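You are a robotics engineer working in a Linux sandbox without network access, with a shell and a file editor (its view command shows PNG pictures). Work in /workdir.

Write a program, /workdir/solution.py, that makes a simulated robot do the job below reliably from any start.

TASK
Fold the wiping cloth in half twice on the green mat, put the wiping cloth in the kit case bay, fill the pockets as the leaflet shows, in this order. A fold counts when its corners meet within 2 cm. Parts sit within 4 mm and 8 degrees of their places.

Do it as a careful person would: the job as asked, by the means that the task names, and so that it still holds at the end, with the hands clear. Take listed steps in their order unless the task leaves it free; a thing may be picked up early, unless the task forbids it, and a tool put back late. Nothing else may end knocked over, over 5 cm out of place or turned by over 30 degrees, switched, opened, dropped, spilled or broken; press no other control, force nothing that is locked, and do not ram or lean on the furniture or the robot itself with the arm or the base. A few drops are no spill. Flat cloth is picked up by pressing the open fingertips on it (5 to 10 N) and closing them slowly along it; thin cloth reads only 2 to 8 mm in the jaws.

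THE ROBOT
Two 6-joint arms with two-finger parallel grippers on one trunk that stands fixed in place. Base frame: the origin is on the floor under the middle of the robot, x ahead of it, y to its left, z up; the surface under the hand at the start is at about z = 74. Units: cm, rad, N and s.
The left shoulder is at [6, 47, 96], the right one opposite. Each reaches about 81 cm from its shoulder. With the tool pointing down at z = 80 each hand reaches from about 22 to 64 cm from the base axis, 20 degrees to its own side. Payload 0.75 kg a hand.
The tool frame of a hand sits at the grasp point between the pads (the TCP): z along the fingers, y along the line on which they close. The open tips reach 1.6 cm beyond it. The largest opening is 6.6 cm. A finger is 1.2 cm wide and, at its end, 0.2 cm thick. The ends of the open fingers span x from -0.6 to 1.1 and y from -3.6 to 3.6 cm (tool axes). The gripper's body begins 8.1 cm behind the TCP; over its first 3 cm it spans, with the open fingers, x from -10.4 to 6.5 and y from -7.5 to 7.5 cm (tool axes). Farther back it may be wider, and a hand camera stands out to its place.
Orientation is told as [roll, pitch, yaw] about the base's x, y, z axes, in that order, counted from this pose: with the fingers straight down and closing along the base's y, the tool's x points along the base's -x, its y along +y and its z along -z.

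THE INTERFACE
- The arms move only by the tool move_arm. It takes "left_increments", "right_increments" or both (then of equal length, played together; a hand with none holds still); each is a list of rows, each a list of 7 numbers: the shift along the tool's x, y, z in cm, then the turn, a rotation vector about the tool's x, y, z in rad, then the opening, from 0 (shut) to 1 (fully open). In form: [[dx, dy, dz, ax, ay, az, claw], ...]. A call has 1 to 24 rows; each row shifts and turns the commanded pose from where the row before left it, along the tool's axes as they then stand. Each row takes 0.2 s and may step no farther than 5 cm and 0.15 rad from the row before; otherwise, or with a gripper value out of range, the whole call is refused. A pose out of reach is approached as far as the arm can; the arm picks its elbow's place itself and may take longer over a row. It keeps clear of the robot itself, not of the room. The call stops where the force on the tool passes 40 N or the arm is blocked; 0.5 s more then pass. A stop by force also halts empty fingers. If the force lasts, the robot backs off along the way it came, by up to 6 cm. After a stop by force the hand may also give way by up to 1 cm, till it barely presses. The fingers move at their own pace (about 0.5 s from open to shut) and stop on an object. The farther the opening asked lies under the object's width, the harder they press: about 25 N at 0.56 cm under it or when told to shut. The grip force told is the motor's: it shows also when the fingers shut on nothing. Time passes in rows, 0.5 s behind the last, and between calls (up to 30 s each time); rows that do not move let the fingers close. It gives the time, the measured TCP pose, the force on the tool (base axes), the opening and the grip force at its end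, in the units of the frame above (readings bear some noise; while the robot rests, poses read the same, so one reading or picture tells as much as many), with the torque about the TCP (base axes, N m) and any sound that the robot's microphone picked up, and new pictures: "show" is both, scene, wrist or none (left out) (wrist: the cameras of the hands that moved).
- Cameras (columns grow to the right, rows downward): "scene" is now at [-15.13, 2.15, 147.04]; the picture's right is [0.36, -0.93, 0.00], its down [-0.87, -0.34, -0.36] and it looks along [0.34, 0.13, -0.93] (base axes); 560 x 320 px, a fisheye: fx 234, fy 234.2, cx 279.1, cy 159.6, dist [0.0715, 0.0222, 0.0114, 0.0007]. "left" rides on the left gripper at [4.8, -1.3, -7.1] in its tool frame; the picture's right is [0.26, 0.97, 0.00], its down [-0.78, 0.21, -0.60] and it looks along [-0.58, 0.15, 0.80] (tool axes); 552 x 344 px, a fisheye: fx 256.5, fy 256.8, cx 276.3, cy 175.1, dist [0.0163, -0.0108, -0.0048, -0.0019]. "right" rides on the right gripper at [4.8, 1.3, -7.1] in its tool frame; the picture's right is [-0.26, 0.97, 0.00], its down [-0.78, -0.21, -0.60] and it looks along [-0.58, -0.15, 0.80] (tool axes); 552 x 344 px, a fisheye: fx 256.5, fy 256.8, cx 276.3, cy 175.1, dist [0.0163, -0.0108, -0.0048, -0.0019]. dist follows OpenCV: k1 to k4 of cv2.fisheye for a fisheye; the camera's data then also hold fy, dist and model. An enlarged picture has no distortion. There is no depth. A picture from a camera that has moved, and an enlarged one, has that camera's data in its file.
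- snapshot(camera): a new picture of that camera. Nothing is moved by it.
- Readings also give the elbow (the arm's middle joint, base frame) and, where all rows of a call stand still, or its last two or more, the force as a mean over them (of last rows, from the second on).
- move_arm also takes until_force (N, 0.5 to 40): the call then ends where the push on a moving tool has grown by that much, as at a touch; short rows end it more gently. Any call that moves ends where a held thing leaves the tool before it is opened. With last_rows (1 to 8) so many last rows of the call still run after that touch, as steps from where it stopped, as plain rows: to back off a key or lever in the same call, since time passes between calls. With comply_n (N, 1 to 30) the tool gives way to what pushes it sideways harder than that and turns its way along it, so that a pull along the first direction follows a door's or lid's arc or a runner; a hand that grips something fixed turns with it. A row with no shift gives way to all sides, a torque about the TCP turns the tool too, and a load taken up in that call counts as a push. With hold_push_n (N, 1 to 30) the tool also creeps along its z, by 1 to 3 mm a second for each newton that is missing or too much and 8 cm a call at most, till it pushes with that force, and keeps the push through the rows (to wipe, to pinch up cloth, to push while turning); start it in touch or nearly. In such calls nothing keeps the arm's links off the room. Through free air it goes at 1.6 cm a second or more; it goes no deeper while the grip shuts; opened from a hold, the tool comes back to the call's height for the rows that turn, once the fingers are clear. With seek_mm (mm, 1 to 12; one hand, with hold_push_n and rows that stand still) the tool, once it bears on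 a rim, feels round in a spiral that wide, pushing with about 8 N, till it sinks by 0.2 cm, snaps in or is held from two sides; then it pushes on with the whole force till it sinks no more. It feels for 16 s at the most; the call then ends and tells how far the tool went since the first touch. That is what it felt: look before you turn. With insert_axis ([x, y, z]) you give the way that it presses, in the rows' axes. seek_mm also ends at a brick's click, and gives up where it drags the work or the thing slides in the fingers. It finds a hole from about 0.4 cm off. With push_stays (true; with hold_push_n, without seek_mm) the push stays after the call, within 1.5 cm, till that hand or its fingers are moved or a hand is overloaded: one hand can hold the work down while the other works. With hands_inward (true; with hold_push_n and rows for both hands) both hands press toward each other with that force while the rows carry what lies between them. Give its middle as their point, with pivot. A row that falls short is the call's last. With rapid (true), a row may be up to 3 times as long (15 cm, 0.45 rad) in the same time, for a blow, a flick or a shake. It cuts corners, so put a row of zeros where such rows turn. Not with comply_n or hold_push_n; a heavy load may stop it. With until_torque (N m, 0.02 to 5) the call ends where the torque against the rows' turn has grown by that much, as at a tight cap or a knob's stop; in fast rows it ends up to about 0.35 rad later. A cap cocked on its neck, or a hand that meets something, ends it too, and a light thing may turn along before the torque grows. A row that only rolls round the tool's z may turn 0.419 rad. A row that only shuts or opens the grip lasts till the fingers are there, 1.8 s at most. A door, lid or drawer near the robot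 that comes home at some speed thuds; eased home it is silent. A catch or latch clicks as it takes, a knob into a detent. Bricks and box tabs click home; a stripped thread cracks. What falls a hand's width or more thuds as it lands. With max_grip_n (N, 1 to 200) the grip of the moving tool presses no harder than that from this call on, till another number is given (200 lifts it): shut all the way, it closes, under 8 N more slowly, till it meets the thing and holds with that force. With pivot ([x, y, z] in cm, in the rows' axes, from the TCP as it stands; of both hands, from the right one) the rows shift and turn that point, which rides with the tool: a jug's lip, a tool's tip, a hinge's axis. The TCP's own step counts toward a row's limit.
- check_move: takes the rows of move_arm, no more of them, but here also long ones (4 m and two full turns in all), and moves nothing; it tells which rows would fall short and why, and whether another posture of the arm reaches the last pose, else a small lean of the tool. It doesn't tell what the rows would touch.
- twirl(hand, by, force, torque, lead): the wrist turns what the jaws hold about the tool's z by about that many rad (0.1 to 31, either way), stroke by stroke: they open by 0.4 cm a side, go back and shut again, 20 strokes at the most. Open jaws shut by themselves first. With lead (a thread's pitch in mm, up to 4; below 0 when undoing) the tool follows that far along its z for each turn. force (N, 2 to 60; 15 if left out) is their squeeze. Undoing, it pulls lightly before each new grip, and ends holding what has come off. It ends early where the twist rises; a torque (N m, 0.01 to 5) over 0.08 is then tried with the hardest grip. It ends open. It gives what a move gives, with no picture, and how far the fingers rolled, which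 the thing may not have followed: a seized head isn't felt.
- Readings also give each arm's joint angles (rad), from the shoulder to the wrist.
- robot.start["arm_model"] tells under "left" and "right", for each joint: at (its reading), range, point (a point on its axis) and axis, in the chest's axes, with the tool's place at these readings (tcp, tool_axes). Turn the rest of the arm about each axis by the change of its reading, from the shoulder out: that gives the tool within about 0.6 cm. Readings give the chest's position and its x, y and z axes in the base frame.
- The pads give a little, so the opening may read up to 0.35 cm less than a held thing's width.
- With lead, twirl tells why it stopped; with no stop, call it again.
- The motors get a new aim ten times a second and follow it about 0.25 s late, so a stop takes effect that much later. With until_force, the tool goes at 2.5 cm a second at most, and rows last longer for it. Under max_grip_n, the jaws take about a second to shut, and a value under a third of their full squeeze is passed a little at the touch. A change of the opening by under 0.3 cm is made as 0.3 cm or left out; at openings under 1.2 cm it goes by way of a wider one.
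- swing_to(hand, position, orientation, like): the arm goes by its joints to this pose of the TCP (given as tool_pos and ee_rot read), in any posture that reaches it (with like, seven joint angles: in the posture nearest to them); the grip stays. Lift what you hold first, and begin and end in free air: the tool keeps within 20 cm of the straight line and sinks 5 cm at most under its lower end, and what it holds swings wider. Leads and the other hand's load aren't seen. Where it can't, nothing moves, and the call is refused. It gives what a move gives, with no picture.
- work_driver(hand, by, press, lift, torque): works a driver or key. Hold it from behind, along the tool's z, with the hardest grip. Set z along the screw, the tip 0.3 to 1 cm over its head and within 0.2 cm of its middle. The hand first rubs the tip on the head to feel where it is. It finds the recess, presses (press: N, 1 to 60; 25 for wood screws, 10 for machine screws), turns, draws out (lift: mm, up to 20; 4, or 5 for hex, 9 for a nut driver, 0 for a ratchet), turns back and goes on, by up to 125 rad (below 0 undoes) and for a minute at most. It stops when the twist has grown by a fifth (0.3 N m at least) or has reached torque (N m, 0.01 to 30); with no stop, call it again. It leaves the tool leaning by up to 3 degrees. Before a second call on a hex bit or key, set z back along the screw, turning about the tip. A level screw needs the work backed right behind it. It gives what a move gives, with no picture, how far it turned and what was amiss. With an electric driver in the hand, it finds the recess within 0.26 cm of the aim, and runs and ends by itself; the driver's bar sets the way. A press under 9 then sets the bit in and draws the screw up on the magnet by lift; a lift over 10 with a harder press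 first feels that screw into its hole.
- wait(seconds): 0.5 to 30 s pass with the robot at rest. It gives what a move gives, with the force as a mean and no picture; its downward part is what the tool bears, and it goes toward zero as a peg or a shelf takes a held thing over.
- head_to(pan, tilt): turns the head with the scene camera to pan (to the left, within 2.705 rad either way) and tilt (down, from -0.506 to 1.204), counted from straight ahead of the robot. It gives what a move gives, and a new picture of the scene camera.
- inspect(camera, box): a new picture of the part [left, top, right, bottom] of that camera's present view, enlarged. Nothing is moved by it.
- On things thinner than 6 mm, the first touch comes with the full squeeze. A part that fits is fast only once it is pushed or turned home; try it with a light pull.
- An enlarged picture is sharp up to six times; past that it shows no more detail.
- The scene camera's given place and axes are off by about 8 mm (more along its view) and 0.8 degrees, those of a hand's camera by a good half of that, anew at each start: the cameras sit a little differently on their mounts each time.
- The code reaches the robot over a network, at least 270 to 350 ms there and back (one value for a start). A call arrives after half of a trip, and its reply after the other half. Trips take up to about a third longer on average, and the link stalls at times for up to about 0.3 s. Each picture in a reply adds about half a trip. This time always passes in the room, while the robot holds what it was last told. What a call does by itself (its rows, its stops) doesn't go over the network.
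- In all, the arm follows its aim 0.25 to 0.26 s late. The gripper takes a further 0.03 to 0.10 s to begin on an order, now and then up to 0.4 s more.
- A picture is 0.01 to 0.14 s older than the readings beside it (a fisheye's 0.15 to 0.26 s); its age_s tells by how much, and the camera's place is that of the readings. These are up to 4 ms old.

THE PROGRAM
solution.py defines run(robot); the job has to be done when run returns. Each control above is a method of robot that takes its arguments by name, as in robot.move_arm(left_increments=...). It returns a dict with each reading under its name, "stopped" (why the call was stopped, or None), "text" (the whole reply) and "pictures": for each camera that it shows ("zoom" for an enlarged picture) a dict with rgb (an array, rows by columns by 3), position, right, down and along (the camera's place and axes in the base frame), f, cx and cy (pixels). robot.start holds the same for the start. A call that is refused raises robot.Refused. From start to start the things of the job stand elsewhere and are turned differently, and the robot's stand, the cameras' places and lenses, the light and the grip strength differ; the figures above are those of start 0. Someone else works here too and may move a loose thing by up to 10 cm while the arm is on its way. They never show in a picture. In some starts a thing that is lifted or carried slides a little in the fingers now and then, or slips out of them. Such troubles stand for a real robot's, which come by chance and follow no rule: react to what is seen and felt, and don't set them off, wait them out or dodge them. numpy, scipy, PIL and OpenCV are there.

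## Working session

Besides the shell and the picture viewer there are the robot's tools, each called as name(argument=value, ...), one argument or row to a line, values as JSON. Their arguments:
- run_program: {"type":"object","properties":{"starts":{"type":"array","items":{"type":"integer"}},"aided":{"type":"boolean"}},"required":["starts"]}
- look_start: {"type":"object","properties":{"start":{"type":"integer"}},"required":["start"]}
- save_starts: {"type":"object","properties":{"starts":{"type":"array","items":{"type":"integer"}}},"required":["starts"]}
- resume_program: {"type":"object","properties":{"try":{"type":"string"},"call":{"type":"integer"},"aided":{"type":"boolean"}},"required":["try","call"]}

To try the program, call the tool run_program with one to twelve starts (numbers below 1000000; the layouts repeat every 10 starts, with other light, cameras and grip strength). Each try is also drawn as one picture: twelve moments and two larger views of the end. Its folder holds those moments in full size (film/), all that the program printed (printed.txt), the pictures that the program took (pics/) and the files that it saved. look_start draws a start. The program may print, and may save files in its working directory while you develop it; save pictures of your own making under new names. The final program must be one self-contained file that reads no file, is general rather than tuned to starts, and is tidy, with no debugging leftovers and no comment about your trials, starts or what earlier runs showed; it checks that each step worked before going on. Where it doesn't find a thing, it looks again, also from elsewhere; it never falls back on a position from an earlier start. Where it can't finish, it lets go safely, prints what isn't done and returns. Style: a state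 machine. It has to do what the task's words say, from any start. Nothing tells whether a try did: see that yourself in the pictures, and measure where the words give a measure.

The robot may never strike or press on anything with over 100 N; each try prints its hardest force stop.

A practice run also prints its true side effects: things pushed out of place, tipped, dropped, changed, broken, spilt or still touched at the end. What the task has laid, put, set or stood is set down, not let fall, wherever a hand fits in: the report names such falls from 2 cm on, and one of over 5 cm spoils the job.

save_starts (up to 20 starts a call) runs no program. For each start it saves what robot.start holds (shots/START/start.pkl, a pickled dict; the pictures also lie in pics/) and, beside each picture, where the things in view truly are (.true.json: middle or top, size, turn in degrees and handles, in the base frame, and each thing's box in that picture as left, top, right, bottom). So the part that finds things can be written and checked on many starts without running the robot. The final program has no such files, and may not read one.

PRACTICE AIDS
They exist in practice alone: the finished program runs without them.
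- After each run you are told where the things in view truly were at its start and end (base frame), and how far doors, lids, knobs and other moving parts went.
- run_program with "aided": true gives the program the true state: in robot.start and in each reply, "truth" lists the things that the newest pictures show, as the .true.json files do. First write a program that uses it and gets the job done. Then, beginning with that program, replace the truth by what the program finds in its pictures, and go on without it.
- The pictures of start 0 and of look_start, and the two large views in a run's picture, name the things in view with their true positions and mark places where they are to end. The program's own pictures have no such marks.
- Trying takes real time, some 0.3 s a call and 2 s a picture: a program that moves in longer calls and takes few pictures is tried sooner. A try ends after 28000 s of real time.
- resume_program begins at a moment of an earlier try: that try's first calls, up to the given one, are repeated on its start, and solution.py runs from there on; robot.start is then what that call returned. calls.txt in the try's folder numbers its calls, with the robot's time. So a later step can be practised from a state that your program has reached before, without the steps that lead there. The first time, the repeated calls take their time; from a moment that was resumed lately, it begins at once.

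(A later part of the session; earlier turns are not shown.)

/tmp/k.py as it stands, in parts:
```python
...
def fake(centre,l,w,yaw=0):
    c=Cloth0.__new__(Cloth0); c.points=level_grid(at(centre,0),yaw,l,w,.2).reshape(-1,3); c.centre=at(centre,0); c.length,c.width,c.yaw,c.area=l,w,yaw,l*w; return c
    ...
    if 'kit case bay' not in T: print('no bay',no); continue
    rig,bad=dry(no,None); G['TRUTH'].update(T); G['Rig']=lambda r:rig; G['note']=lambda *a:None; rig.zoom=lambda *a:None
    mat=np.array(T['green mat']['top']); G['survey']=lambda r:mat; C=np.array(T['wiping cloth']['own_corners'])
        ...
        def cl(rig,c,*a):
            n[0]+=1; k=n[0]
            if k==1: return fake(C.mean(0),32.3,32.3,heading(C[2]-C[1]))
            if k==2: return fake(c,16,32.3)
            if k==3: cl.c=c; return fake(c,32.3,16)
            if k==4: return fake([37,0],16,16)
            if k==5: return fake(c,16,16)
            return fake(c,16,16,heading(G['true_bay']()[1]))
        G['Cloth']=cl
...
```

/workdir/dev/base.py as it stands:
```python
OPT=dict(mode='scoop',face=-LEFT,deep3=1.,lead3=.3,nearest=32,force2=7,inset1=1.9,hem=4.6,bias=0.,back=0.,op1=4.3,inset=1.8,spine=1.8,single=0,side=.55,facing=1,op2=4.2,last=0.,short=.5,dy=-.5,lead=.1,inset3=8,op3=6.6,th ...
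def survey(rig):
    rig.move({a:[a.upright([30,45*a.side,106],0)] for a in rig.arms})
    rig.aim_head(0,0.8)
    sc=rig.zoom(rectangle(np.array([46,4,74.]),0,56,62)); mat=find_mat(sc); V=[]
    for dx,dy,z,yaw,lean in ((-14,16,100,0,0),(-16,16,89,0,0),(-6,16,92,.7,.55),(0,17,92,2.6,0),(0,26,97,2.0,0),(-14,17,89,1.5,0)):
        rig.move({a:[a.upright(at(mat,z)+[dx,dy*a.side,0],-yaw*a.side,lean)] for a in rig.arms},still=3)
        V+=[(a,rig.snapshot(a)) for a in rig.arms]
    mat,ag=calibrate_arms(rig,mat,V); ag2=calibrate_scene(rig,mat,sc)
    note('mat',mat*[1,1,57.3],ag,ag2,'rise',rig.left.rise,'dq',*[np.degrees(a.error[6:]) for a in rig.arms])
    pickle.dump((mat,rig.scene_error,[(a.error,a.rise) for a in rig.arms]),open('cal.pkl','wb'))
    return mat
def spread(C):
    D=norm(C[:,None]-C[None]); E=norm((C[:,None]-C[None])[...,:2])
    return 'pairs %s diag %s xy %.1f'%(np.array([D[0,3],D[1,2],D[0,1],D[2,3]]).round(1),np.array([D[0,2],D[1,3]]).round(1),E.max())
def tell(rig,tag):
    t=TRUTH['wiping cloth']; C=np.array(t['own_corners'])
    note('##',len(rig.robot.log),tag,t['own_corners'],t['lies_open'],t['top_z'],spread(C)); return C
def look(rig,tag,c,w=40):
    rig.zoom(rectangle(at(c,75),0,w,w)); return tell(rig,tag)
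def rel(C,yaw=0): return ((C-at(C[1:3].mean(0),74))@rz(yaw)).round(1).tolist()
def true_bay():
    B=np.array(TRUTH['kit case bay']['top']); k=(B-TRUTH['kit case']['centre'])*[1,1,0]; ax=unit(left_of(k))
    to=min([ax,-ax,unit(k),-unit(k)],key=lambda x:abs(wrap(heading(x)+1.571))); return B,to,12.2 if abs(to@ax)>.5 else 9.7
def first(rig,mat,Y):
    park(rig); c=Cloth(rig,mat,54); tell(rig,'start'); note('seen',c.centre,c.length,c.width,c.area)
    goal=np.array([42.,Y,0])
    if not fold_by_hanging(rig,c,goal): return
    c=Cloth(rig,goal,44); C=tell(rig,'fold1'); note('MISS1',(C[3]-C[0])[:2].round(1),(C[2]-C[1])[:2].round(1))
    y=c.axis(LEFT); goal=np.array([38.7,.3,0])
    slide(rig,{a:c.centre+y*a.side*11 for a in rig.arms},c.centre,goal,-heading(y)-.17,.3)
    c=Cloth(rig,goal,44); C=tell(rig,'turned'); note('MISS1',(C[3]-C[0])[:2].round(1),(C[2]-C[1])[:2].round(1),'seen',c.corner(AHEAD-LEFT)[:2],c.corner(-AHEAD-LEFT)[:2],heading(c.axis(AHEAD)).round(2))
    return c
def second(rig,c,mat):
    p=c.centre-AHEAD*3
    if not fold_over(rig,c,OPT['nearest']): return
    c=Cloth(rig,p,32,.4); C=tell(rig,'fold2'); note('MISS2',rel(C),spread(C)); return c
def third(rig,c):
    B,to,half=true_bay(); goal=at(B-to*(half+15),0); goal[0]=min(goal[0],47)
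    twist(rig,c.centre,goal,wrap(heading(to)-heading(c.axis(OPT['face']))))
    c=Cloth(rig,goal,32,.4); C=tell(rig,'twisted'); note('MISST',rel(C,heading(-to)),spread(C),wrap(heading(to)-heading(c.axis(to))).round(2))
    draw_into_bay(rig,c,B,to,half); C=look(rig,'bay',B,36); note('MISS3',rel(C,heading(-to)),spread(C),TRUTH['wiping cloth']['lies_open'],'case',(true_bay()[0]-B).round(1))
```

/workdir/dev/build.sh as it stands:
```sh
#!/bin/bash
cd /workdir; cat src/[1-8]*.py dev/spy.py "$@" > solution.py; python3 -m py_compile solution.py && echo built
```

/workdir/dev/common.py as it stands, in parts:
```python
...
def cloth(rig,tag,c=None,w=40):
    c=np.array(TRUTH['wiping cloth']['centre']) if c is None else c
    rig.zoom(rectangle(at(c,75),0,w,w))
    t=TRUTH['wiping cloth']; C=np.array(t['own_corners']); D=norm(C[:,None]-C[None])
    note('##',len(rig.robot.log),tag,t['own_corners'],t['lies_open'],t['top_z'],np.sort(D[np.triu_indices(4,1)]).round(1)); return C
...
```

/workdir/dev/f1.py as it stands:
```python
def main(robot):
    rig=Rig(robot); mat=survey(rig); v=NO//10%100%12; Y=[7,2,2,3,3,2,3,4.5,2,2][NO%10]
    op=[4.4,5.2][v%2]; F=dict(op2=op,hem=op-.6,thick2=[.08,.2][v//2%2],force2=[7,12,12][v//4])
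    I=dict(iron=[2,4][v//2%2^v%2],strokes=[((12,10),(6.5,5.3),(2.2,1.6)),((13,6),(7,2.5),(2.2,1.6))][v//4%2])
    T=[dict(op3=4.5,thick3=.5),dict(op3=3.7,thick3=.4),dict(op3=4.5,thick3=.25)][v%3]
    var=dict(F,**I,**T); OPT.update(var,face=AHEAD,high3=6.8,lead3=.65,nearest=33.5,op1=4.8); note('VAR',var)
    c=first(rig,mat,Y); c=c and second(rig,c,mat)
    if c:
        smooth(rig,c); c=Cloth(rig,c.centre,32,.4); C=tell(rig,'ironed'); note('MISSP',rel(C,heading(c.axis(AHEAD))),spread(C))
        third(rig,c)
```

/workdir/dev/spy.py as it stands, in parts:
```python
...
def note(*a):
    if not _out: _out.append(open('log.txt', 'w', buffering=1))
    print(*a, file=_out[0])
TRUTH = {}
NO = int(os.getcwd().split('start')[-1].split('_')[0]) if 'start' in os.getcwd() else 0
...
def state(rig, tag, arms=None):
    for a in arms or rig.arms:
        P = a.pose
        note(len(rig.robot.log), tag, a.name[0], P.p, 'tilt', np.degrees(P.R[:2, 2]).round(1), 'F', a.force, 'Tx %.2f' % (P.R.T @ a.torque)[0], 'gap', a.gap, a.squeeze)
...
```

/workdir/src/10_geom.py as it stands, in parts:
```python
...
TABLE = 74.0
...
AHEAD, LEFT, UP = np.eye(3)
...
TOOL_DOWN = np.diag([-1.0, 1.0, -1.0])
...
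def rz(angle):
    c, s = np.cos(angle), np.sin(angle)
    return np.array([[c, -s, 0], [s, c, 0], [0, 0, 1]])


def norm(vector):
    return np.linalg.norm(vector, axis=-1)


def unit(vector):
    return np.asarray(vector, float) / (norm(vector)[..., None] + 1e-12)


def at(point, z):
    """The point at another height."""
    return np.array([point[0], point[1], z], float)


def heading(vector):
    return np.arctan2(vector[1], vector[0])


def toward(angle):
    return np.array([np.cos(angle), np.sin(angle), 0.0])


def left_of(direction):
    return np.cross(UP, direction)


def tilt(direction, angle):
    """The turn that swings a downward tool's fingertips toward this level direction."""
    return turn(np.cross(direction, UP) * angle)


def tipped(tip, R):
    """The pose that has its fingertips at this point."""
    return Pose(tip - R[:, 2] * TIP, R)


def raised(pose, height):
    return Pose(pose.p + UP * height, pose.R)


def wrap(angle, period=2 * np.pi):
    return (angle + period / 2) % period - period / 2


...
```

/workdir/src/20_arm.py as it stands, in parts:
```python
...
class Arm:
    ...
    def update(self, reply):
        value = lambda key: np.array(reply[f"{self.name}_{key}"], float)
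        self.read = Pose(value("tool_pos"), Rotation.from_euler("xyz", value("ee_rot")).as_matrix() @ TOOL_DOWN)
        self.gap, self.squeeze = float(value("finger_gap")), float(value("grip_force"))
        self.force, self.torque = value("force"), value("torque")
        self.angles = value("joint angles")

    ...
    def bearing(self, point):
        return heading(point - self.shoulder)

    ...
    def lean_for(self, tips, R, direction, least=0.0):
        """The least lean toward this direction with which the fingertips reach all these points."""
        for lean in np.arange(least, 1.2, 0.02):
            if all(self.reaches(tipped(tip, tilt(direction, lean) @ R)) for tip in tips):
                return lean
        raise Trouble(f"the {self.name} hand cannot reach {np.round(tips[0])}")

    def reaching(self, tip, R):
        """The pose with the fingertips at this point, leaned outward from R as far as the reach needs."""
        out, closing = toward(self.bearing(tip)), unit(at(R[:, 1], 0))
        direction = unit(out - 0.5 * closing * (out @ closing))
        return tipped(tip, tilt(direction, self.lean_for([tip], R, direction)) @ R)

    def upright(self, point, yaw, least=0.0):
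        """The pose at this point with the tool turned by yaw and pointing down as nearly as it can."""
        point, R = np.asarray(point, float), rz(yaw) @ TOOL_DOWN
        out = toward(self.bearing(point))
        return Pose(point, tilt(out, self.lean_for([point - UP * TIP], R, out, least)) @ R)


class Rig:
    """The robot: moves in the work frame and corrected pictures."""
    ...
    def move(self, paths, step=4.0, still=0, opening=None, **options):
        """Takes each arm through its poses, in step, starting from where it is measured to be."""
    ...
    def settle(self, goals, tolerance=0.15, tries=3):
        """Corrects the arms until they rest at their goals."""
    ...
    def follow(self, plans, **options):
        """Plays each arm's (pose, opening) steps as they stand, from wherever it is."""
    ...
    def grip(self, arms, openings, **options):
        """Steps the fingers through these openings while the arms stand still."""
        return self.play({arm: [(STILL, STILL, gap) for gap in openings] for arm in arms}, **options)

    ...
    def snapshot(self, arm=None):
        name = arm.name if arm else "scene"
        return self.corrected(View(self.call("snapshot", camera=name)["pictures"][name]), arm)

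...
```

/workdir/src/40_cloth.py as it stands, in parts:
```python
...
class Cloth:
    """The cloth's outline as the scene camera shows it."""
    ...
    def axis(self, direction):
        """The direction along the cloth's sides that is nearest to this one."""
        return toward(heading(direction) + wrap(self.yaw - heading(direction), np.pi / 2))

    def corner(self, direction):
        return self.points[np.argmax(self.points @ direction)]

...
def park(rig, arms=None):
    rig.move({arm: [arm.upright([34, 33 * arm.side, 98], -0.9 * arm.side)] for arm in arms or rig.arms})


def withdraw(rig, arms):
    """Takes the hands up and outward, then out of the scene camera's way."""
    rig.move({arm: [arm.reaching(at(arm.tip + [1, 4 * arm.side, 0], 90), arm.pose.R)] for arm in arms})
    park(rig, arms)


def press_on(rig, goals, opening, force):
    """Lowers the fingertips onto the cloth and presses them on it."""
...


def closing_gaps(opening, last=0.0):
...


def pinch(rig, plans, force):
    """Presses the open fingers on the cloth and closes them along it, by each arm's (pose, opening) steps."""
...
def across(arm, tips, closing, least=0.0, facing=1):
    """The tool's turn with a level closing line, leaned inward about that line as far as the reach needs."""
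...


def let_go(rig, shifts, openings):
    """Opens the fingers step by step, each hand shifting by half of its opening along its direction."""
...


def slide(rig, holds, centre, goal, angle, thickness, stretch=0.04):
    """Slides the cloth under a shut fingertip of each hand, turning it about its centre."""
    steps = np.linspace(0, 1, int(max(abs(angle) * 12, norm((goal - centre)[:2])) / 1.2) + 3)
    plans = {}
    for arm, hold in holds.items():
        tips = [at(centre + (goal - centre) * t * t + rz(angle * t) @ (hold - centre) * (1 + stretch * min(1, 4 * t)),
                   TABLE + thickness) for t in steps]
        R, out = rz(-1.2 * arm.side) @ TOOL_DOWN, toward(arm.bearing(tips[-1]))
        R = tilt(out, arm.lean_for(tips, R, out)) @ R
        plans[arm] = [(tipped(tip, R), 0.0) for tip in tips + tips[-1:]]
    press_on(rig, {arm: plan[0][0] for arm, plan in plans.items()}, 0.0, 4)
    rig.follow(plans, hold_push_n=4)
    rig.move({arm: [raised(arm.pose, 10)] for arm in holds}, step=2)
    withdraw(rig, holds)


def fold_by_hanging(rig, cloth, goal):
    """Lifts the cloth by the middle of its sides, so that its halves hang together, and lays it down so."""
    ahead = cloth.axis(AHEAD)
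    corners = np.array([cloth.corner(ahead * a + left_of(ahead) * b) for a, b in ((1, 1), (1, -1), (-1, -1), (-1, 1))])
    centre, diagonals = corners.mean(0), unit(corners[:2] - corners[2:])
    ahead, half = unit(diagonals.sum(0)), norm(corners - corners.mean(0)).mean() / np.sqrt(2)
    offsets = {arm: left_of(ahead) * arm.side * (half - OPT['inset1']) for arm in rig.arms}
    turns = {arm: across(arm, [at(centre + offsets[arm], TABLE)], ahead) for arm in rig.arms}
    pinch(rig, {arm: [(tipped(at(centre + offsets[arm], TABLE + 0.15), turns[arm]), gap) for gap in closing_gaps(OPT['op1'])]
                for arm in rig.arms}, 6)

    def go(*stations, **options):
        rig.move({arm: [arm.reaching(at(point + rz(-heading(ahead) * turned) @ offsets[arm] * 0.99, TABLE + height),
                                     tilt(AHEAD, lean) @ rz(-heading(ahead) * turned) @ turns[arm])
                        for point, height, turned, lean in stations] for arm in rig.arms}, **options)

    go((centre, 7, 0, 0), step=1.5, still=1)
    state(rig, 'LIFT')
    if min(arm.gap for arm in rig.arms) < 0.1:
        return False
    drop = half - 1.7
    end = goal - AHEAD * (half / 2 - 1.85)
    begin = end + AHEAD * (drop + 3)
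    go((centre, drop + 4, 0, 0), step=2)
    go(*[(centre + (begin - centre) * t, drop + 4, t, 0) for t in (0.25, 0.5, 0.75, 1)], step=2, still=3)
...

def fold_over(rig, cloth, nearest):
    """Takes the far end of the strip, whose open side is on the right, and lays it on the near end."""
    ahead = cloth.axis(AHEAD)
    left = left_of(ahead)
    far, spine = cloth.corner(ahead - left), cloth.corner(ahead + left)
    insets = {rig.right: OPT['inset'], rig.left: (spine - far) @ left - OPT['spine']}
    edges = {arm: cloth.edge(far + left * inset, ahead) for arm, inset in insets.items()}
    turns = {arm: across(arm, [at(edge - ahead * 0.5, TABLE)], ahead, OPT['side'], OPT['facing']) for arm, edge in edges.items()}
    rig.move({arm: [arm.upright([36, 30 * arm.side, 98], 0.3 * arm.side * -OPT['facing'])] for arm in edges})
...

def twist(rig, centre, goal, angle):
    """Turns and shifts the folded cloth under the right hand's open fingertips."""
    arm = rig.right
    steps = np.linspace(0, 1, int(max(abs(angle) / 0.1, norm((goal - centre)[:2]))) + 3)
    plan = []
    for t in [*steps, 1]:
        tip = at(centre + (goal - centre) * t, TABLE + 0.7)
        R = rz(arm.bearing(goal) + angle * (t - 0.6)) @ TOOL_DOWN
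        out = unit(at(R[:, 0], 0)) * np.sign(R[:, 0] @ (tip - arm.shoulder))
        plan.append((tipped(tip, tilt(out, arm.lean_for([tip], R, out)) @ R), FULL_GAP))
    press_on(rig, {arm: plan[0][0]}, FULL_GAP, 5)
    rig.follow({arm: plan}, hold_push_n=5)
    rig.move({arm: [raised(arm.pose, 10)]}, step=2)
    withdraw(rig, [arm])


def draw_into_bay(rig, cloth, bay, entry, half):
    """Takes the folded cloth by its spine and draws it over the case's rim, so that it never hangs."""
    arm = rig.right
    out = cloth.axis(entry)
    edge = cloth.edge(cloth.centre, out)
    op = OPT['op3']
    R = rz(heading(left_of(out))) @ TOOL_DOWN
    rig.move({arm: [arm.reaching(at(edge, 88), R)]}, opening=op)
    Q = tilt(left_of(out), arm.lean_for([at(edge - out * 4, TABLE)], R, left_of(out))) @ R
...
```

View /workdir/view/a.png

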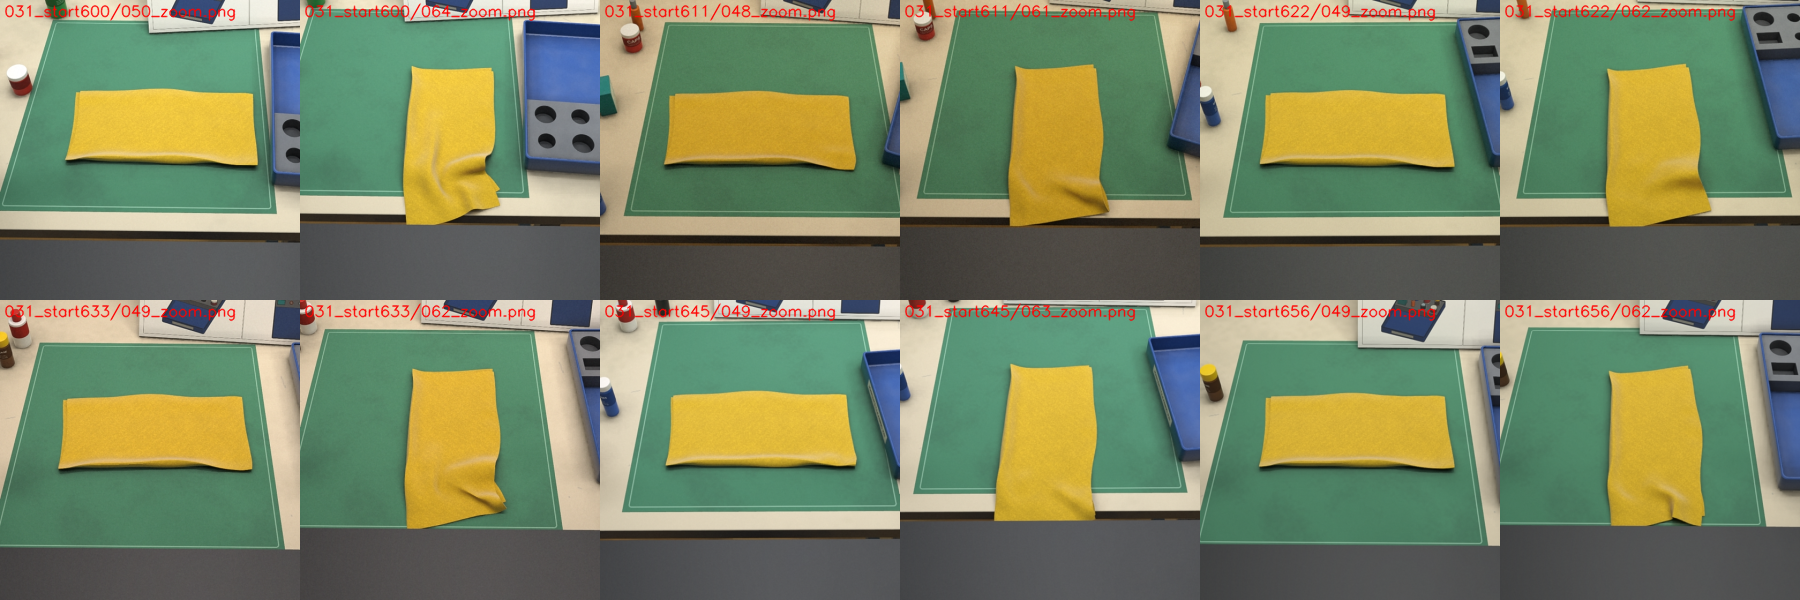

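```bash
cd /workdir && cp src/40_cloth.py dev/old_cloth_031.py && python3 - <<'E'
s=open('src/40_cloth.py').read()
a=s.index('def slide('); b=s.index('def fold_over(')
s=s[:a]+'''def slide(rig, holds, centre, goal, angle, thickness, stretch=0.04):
    """Slides the cloth under a shut fingertip of each hand, turning it about its centre."""
    steps = np.linspace(0, 1, int(max(abs(angle) * 12, norm((goal - centre)[:2])) / 1.2) + 3)
    plans = {}
    for arm, hold in holds.items():
        tips = [at(centre + (goal - centre) * t + rz(angle * t) @ (hold - centre) * (1 + stretch * min(1, 4 * t)),
                   TABLE + thickness) for t in steps]
        out = toward(arm.bearing(tips[-1]))
        turns = [rz(arm.bearing(tips[-1]) + angle * (t - 1) * OPT['spin'] - 0.8) @ TOOL_DOWN for t in steps]
        lean = tilt(out, arm.lean_for(tips, turns[-1], out))
        plans[arm] = [(tipped(tip, lean @ R), 0.0) for tip, R in zip(tips, turns)]
        plans[arm] += plans[arm][-1:]
    press_on(rig, {arm: plan[0][0] for arm, plan in plans.items()}, 0.0, 4)
    rig.follow(plans, hold_push_n=4)
    rig.move({arm: [raised(arm.pose, 10)] for arm in holds}, step=2)
    withdraw(rig, holds)


def fold_by_hanging(rig, cloth, goal, insets, opening, force, side=0.0, shift=0.0, skew=0.0, tag='1'):
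    """Lifts the cloth by the middle of its sides, so that its halves hang together, and lays it down so."""
    ahead = cloth.axis(AHEAD)
    corners = np.array([cloth.corner(ahead * a + left_of(ahead) * b) for a, b in ((1, 1), (1, -1), (-1, -1), (-1, 1))])
    centre, half = corners.mean(0), norm(corners[:2] - corners[:1:-1]).mean() / 2
    ahead = unit((corners[0] + corners[1] - corners[2] - corners[3]))
    ahead = rz(skew) @ ahead
    centre = centre + ahead * shift
    left = left_of(ahead)
    offsets = {arm: cloth.edge(centre, left * arm.side) - centre - left * arm.side * inset for arm, inset in zip(rig.arms, insets)}
    turns = {arm: across(arm, [at(centre + offsets[arm], TABLE)], ahead, side, -1 if side else 1) for arm in rig.arms}
    if side:
        rig.move({arm: [arm.upright([36, 28 * arm.side, 98], 0.3 * arm.side)] for arm in rig.arms}, opening=opening)
        rig.move({arm: [arm.reaching(at(centre + offsets[arm] + left * arm.side * 5, 88), turns[arm])] for arm in rig.arms})
    pinch(rig, {arm: [(tipped(at(centre + offsets[arm], TABLE + 0.15 + 0.5 * side), turns[arm]), gap) for gap in closing_gaps(opening)]
                for arm in rig.arms}, force)
    note('tips', *[rz(-heading(ahead)) @ (arm.tip - centre - offsets[arm]) for arm in rig.arms], 'half', half)
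    if side: look(rig, 'pinched' + tag, centre, 40)

    def go(*stations, **options):
        rig.move({arm: [arm.reaching(at(point + rz(-heading(ahead) * turned) @ offsets[arm] * 0.99, TABLE + height),
                                     tilt(AHEAD, lean) @ rz(-heading(ahead) * turned) @ turns[arm])
                        for point, height, turned, lean in stations] for arm in rig.arms}, **options)

    go((centre, 7, 0, 0), step=1.5, still=1)
    state(rig, 'LIFT')
    if side: look(rig, 'lift' + tag, centre, 36)
    if min(arm.gap for arm in rig.arms) < 0.1:
        return False
    drop = 14.7
    end = goal - AHEAD * 6.3
    begin = end + AHEAD * (drop + 3)
    go((centre, drop + 4, 0, 0), step=2)
    go(*[(centre + (begin - centre) * t, drop + 4, t, 0) for t in (0.25, 0.5, 0.75, 1)], step=2, still=3)
    if side: look(rig, 'hang' + tag, begin + AHEAD * 8, 40)
    go((begin, drop + 0.9, 1, 0), (end + AHEAD * (drop - 2), drop - 2.4, 1, 0.08), (end + AHEAD * drop / 2, drop / 2, 1, 0.28),
       (end + AHEAD * 2, 2.6, 1, 0.4), (end, 1.1 + side, 1, 0.4), step=1.2, still=1)
    if side: look(rig, 'laid' + tag, goal, 30)
    let_go(rig, {arm: -AHEAD for arm in rig.arms}, (1.5, 2.6, 2.6))
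    go((end - AHEAD * 3.2, 2.6, 1, 0.4), (end - AHEAD * 4.2, 10, 1, 0.4), step=1.2)
    withdraw(rig, rig.arms)
    return True


'''+s[s.index('def twist('):]
s=s[:s.index('def draw_into_bay(')]+'''def shovel(rig, edge, out):
    """Slips a finger of the right hand under the cloth's edge, while the left hand holds the cloth down, and shuts."""
    arm, lean, opening = rig.right, OPT['ramp'], 4.0
    spot = at(edge - out * OPT['pin'], TABLE + 0.7)
    pin = tipped(spot, across(rig.left, [spot], left_of(out), 0.6, -1))
    R = tilt(-out, lean) @ rz(heading(left_of(out))) @ TOOL_DOWN
    lower = out * np.cos(lean) - UP * np.sin(lean)

    def pose(depth, height, gap=opening, aside=0.0):
        return tipped(at(edge - out * depth + left_of(out) * aside, TABLE + height) - lower * (gap / 2 + 0.2), R)

    rig.move({rig.left: [rig.left.upright([36, 28, 98], 0.3), raised(pin, 12)]}, opening=0)
    press_on(rig, {rig.left: pin}, 0.0, 5)
    rig.grip([rig.left], [0.0] * 2, hold_push_n=5, push_stays=True)
    rig.move({arm: [arm.reaching(at(edge + out * 8, 92), tilt(-out, lean / 2) @ rz(heading(left_of(out))) @ TOOL_DOWN), pose(-1.5, 7)]}, opening=opening)
    for height, step in ((2.2, 2.0), (1.2, 0.5), (0.3, 0.4)):
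        rig.move({arm: [pose(-1.5, height)]}, step, still=1)
    down = dict(hold_push_n=3, insert_axis=[float(v) for v in R.T @ -UP])
    rig.grip([arm], [opening] * 6, **down)
    low = lambda: rz(-heading(-out)) @ (arm.tip + lower * (arm.gap / 2 + 0.2) - edge)
    note('down', low()); look(rig, 'down3', edge, 20)
    depths = np.linspace(-1.5, OPT['under'], 13)
    rig.follow({arm: [(pose(depth, 0, aside=OPT['saw'] * np.sin(k * np.pi / 3)), opening) for k, depth in enumerate(depths)] + [(pose(depths[-1], 0), opening)]}, **down)
    note('under', low()); look(rig, 'under3', edge, 20); rig.snapshot(arm)
    depth = low()[0]
    rig.follow({arm: [(pose(depth, 0.55 * (opening - gap) / 2, gap), gap) for gap in closing_gaps(opening)]})
    note('shut', low(), arm.gap); look(rig, 'shut3', edge, 20)
    rig.move({rig.left: [raised(rig.left.pose, 9)]}, step=2)
    withdraw(rig, [rig.left])


def draw_into_bay(rig, cloth, bay, entry, half):
    """Takes the folded cloth by its spine and draws it over the case's rim, so that it never hangs."""
    arm = rig.right
    out = cloth.axis(entry)
    edge = cloth.edge(cloth.centre, out)
    R = rz(heading(left_of(out))) @ TOOL_DOWN
    shovel(rig, edge, out)
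    hold = at(arm.tip, 0)
    depth = 1.5
    line = at(bay, 0)
    rim, end = line - entry * half, line + entry * (min(half - 1.4, 9.0) - depth)
    angle = wrap(heading(entry) - heading(out))

    def pose(point, height, turned=1, lead=0.7):
        return arm.reaching(at(point, TABLE + height), rz(angle * turned) @ tilt(out, -lead) @ R)

    high = 6.8
    rig.move({arm: [pose(hold + out * 1.5, 5, 0, 0.8)]}, step=1, still=1)
    state(rig, 'LIFT', [arm]); look(rig, 'lift3', hold - out * 4, 30)
    lead = 0.35
    rig.move({arm: [pose(rim - entry * 8, high), pose(rim - entry * 4, high)]}, step=1.2, still=1)
    rig.settle({arm: pose(rim - entry * 4, high)}, 0.5)
    rig.move({arm: [pose(rim + entry * 2, high), pose(rim + entry * 7, high - 1)]}, step=1.2, still=1); look(rig, 'half3', rim, 36)
    rig.move({arm: [pose(end - entry * 3, 4.3, 1, lead), pose(end, 3.0, 1, lead)]}, step=1.2, still=1); look(rig, 'in3', bay, 36)
    rig.move({arm: [pose(end, 1.6, 1, lead)]}, step=1, still=1)
    let_go(rig, {arm: entry}, (1.8, 2.8, 2.8))
    rig.move({arm: [pose(end + entry * 1.8, 6, 1, lead), pose(end + entry * 1.8, 14, 1, lead)]}, step=1.2)
    rig.move({arm: [arm.upright([25, -55, 102], 0)]})
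'''
open('src/40_cloth.py','w').write(s)
s=open('dev/base.py').read()
s=s[:s.index('def first(')]+'''def first(rig,mat,Y):
    park(rig); c=Cloth(rig,mat,54); tell(rig,'start'); note('seen',c.centre,c.length,c.width,c.area)
    goal=np.array([42.,Y,0])
    if not fold_by_hanging(rig,c,goal,(2.3,2.3),4.8,6,shift=OPT['shift1'],skew=OPT['skew1']): return
    c=Cloth(rig,goal,44); C=tell(rig,'fold1'); note('MISS1',(C[3]-C[0])[:2].round(1),(C[2]-C[1])[:2].round(1))
    y=c.axis(LEFT); x=-left_of(y); goal=np.array([42.5,Y-1,0])
    slide(rig,{a:c.centre+y*a.side*OPT['arm']+x*a.side*OPT['leadin'] for a in rig.arms},c.centre,goal,-heading(y)-.1,.3)
    c=Cloth(rig,goal,44); C=tell(rig,'turned'); note('MISS1',(C[3]-C[0])[:2].round(1),(C[2]-C[1])[:2].round(1),'len',norm(C[0]-C[1]).round(1),norm(C[2]-C[3]).round(1),heading(c.axis(AHEAD)).round(2))
    return c
def second(rig,c,mat):
    p=np.array([39,c.centre[1],0])
    if not fold_by_hanging(rig,c,p,OPT['insets'],OPT['op2'],OPT['force2'],side=.22,tag='2'): return
    c=Cloth(rig,p,32,.4); C=tell(rig,'fold2'); note('MISS2',rel(C),spread(C)); return c
def third(rig,c):
    B,to,half=true_bay(); goal=at(B-to*(half+22.5),0); goal[0]=min(goal[0],45)
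    twist(rig,c.centre,goal,wrap(heading(to)-heading(c.axis(-AHEAD))))
    c=Cloth(rig,goal,32,.4); C=tell(rig,'twisted'); note('MISST',rel(C,heading(-to)),spread(C),wrap(heading(to)-heading(c.axis(to))).round(2))
    draw_into_bay(rig,c,B,to,half); C=look(rig,'bay',B,36); note('MISS3',rel(C,heading(-to)),spread(C),TRUTH['wiping cloth']['lies_open'],'case',(true_bay()[0]-B).round(1))
'''
s=s.replace("C[1:3].mean(0)","C.mean(0)")
s='OPT={}\n'+s[s.index('def survey'):]
open('dev/base.py','w').write(s)
open('dev/f1.py','w').write('''def main(robot):
    rig=Rig(robot); mat=survey(rig); v=NO//10%100%12; Y=[7,2,2,3,3,2,3,4.5,2,2][NO%10]
    if v<8: F=dict(op2=[4.6,6.4][v%2],force2=[8,16][v//2%2],insets=(2.0,[2.3,3.2][v//4]),shift1=0)
    else: F=dict(op2=[4.6,6.0][v%2],force2=7,insets=(2.0,[1.2,1.6][v//2%2]),shift1=.8)
    T=dict(pin=[4.5,6][v%2],under=[2.3,3.2][v//2%2],saw=[0,.7][v//3%2],ramp=.92)
    S=dict(spin=1,arm=[11,13][v//2%2],leadin=[0,3,5][v%3],skew1=[-.015,0,.015][v//4])
    var=dict(F,**S,**T); OPT.update(var); note('VAR',var)
    c=first(rig,mat,Y); c=c and second(rig,c,mat)
    if c: third(rig,c)
''')
s=open('/tmp/k.py').read()
s=s.replace("""            if k==4: return fake([37,0],16,16)
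            if k==5: return fake(c,16,16)
""","""            if k==4: return fake(c,16,16)
""").replace("rig.zoom=lambda *a:None","rig.zoom=rig.snapshot=lambda *a:None")
open('/tmp/k.py','w').write(s); open('dev/k.py','w').write(s)
E
dev/build.sh dev/base.py dev/f1.py && python3 /tmp/k.py 2 2>&1 | head -40
```

```text
built
20 ('left', 17, [46.0, 21.0, 77.0], [-0.5, 0.6, 1.9, -0.5, 0.2, -0.2])
20 ('left', 35, [34.0, 12.0, 78.0], [-1.0, 0.5, 2.0, 0.7, 0.3, 3.1])
20 ('right', 35, [33.0, 0.0, 77.0], [1.1, 0.7, 1.6, -0.5, 0.5, 3.1])
20 ('right', 36, [31.0, 0.0, 77.0], [1.2, 0.7, 1.6, -0.6, 0.5, -3.1])
20 ('left', 37, [28.0, 12.0, 82.0], [-1.1, 0.3, 2.1, 0.7, 0.4, 3.1])
21 ('left', 15, [45.0, 18.0, 83.0], [-0.6, 0.4, 2.0, -1.4, 0.2, 0.8])
21 ('left', 16, [46.0, 16.0, 80.0], [-0.6, 0.5, 2.0, -2.4, 0.2, 1.6])
21 ('left', 20, [50.0, 14.0, 76.0], [-0.6, 0.7, 1.8, -2.3, 0.2, 1.8])
21 ('left', 35, [34.0, 7.0, 78.0], [-1.0, 0.6, 1.9, 0.6, 0.4, -3.1])
21 ('right', 35, [34.0, -5.0, 78.0], [1.1, 0.6, 1.8, -0.6, 0.4, 3.1])
21 ('right', 36, [31.0, -5.0, 77.0], [1.1, 0.6, 1.8, -0.7, 0.4, -3.1])
21 ('left', 37, [28.0, 7.0, 81.0], [-1.2, 0.4, 2.0, 0.6, 0.5, 3.1])
21 ('right', 46, [45.0, -2.0, 87.0], [0.9, 1.1, 0.4, 0.0, 1.6, -0.5])
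22 ('left', 15, [45.0, 18.0, 83.0], [-0.6, 0.4, 2.0, -1.4, 0.2, 0.8])
22 ('left', 16, [46.0, 16.0, 80.0], [-0.6, 0.5, 2.0, -2.4, 0.2, 1.6])
22 ('left', 20, [50.0, 14.0, 76.0], [-0.6, 0.7, 1.8, -2.3, 0.2, 1.8])
22 ('left', 35, [34.0, 7.0, 78.0], [-1.0, 0.6, 1.9, 0.6, 0.4, -3.1])
22 ('right', 35, [34.0, -5.0, 78.0], [1.1, 0.6, 1.8, -0.6, 0.4, 3.1])
22 ('right', 36, [31.0, -5.0, 77.0], [1.1, 0.6, 1.8, -0.7, 0.4, -3.1])
22 ('left', 37, [28.0, 7.0, 81.0], [-1.2, 0.4, 2.0, 0.6, 0.5, 3.1])
23 ('left', 15, [45.0, 18.0, 83.0], [-0.6, 0.4, 2.0, -1.0, 0.2, 0.4])
23 ('left', 16, [46.0, 17.0, 80.0], [-0.6, 0.5, 2.0, -2.0, 0.2, 1.3])
23 ('left', 20, [48.0, 16.0, 76.0], [-0.6, 0.6, 1.9, -2.2, 0.2, 1.6])
23 ('left', 35, [34.0, 8.0, 78.0], [-1.0, 0.5, 1.9, 0.6, 0.4, -3.1])
23 ('right', 35, [34.0, -4.0, 78.0], [1.1, 0.6, 1.7, -0.5, 0.5, 3.1])
23 ('right', 36, [31.0, -4.0, 77.0], [1.1, 0.6, 1.8, -0.6, 0.4, -3.1])
23 ('left', 37, [28.0, 8.0, 81.0], [-1.2, 0.4, 2.0, 0.6, 0.5, 3.0])
24 ('left', 15, [45.0, 18.0, 83.0], [-0.6, 0.4, 2.0, -1.0, 0.2, 0.4])
24 ('left', 16, [46.0, 17.0, 80.0], [-0.6, 0.5, 2.0, -2.0, 0.2, 1.3])
24 ('left', 20, [48.0, 16.0, 76.0], [-0.6, 0.6, 1.9, -2.2, 0.2, 1.6])
24 ('left', 35, [34.0, 8.0, 78.0], [-1.0, 0.5, 1.9, 0.6, 0.4, -3.1])
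24 ('right', 35, [34.0, -4.0, 78.0], [1.1, 0.6, 1.7, -0.5, 0.5, 3.1])
24 ('right', 36, [31.0, -4.0, 77.0], [1.1, 0.6, 1.8, -0.6, 0.4, -3.1])
24 ('left', 37, [28.0, 8.0, 81.0], [-1.2, 0.4, 2.0, 0.6, 0.5, 3.0])
25 ('left', 15, [45.0, 18.0, 83.0], [-0.6, 0.4, 2.0, -1.4, 0.2, 0.8])
25 ('left', 16, [46.0, 16.0, 80.0], [-0.6, 0.5, 2.0, -2.4, 0.2, 1.6])
25 ('left', 20, [50.0, 14.0, 76.0], [-0.6, 0.7, 1.8, -2.3, 0.2, 1.8])
25 ('left', 35, [34.0, 7.0, 78.0], [-1.0, 0.6, 1.9, 0.6, 0.4, -3.1])
25 ('right', 35, [34.0, -5.0, 78.0], [1.1, 0.6, 1.8, -0.6, 0.4, 3.1])
25 ('right', 36, [31.0, -5.0, 77.0], [1.1, 0.6, 1.8, -0.7, 0.4, -3.1])
```

```bash
cd /workdir && python3 - <<'E'
s=open('src/40_cloth.py').read()
s=s.replace("""        lean = tilt(out, arm.lean_for(tips, turns[-1], out))
        plans[arm] = [(tipped(tip, lean @ R), 0.0) for tip, R in zip(tips, turns)]
""","""        lean = arm.lean_for(tips, turns[-1], out)
        plans[arm] = [(tipped(tip, tilt(out, max(lean * t, arm.lean_for([tip], R, out))) @ R), 0.0) for t, tip, R in zip(steps, tips, turns)]
""")
s=s.replace("side=0.0, shift=0.0","side=0.0, lead=0.4, shift=0.0")
s=s.replace("tilt(AHEAD, lean) @ rz(-heading(ahead) * turned)","tilt(AHEAD, lean * lead / 0.4) @ rz(-heading(ahead) * turned)")
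s=s.replace("at(edge + out * 8, 92), tilt(-out, lean / 2)","at(edge + out * 10, 88), tilt(-out, lean / 2)")
open('src/40_cloth.py','w').write(s)
s=open('dev/base.py').read()
s=s.replace("side=.22,tag","side=.17,lead=.25,tag").replace("p=np.array([39,","p=np.array([42,")
open('dev/base.py','w').write(s)
E
dev/build.sh dev/base.py dev/f1.py && python3 /tmp/k.py 2 4 2>&1 | head -30
```

```text
built
21 ('right', 46, [45.0, -2.0, 87.0], [0.9, 1.1, 0.4, 0.0, 1.6, -0.5])
41 ('right', 46, [45.0, -2.0, 87.0], [0.9, 1.1, 0.4, 0.0, 1.6, -0.5])
26 ('right', 46, [39.0, 2.0, 87.0], [1.0, 1.1, 0.4, 0.0, 1.6, -0.6])
46 ('right', 46, [39.0, 2.0, 87.0], [1.0, 1.1, 0.4, 0.0, 1.6, -0.6])
```

```bash
cd /workdir && sed -i 's/at(edge + out \* 10, 88), tilt(-out, lean \/ 2)/at(edge + out * 10, 88), tilt(-out, 0.65)/' src/40_cloth.py && dev/build.sh dev/base.py dev/f1.py && python3 /tmp/k.py 2 4 2>&1 | head -30
```

```text
built
21 ('right', 46, [45.0, -2.0, 87.0], [0.9, 1.1, 0.4, 0.0, 1.6, -0.5])
41 ('right', 46, [45.0, -2.0, 87.0], [0.9, 1.1, 0.4, 0.0, 1.6, -0.5])
26 ('right', 46, [39.0, 2.0, 87.0], [1.0, 1.1, 0.4, 0.0, 1.6, -0.6])
46 ('right', 46, [39.0, 2.0, 87.0], [1.0, 1.1, 0.4, 0.0, 1.6, -0.6])
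```

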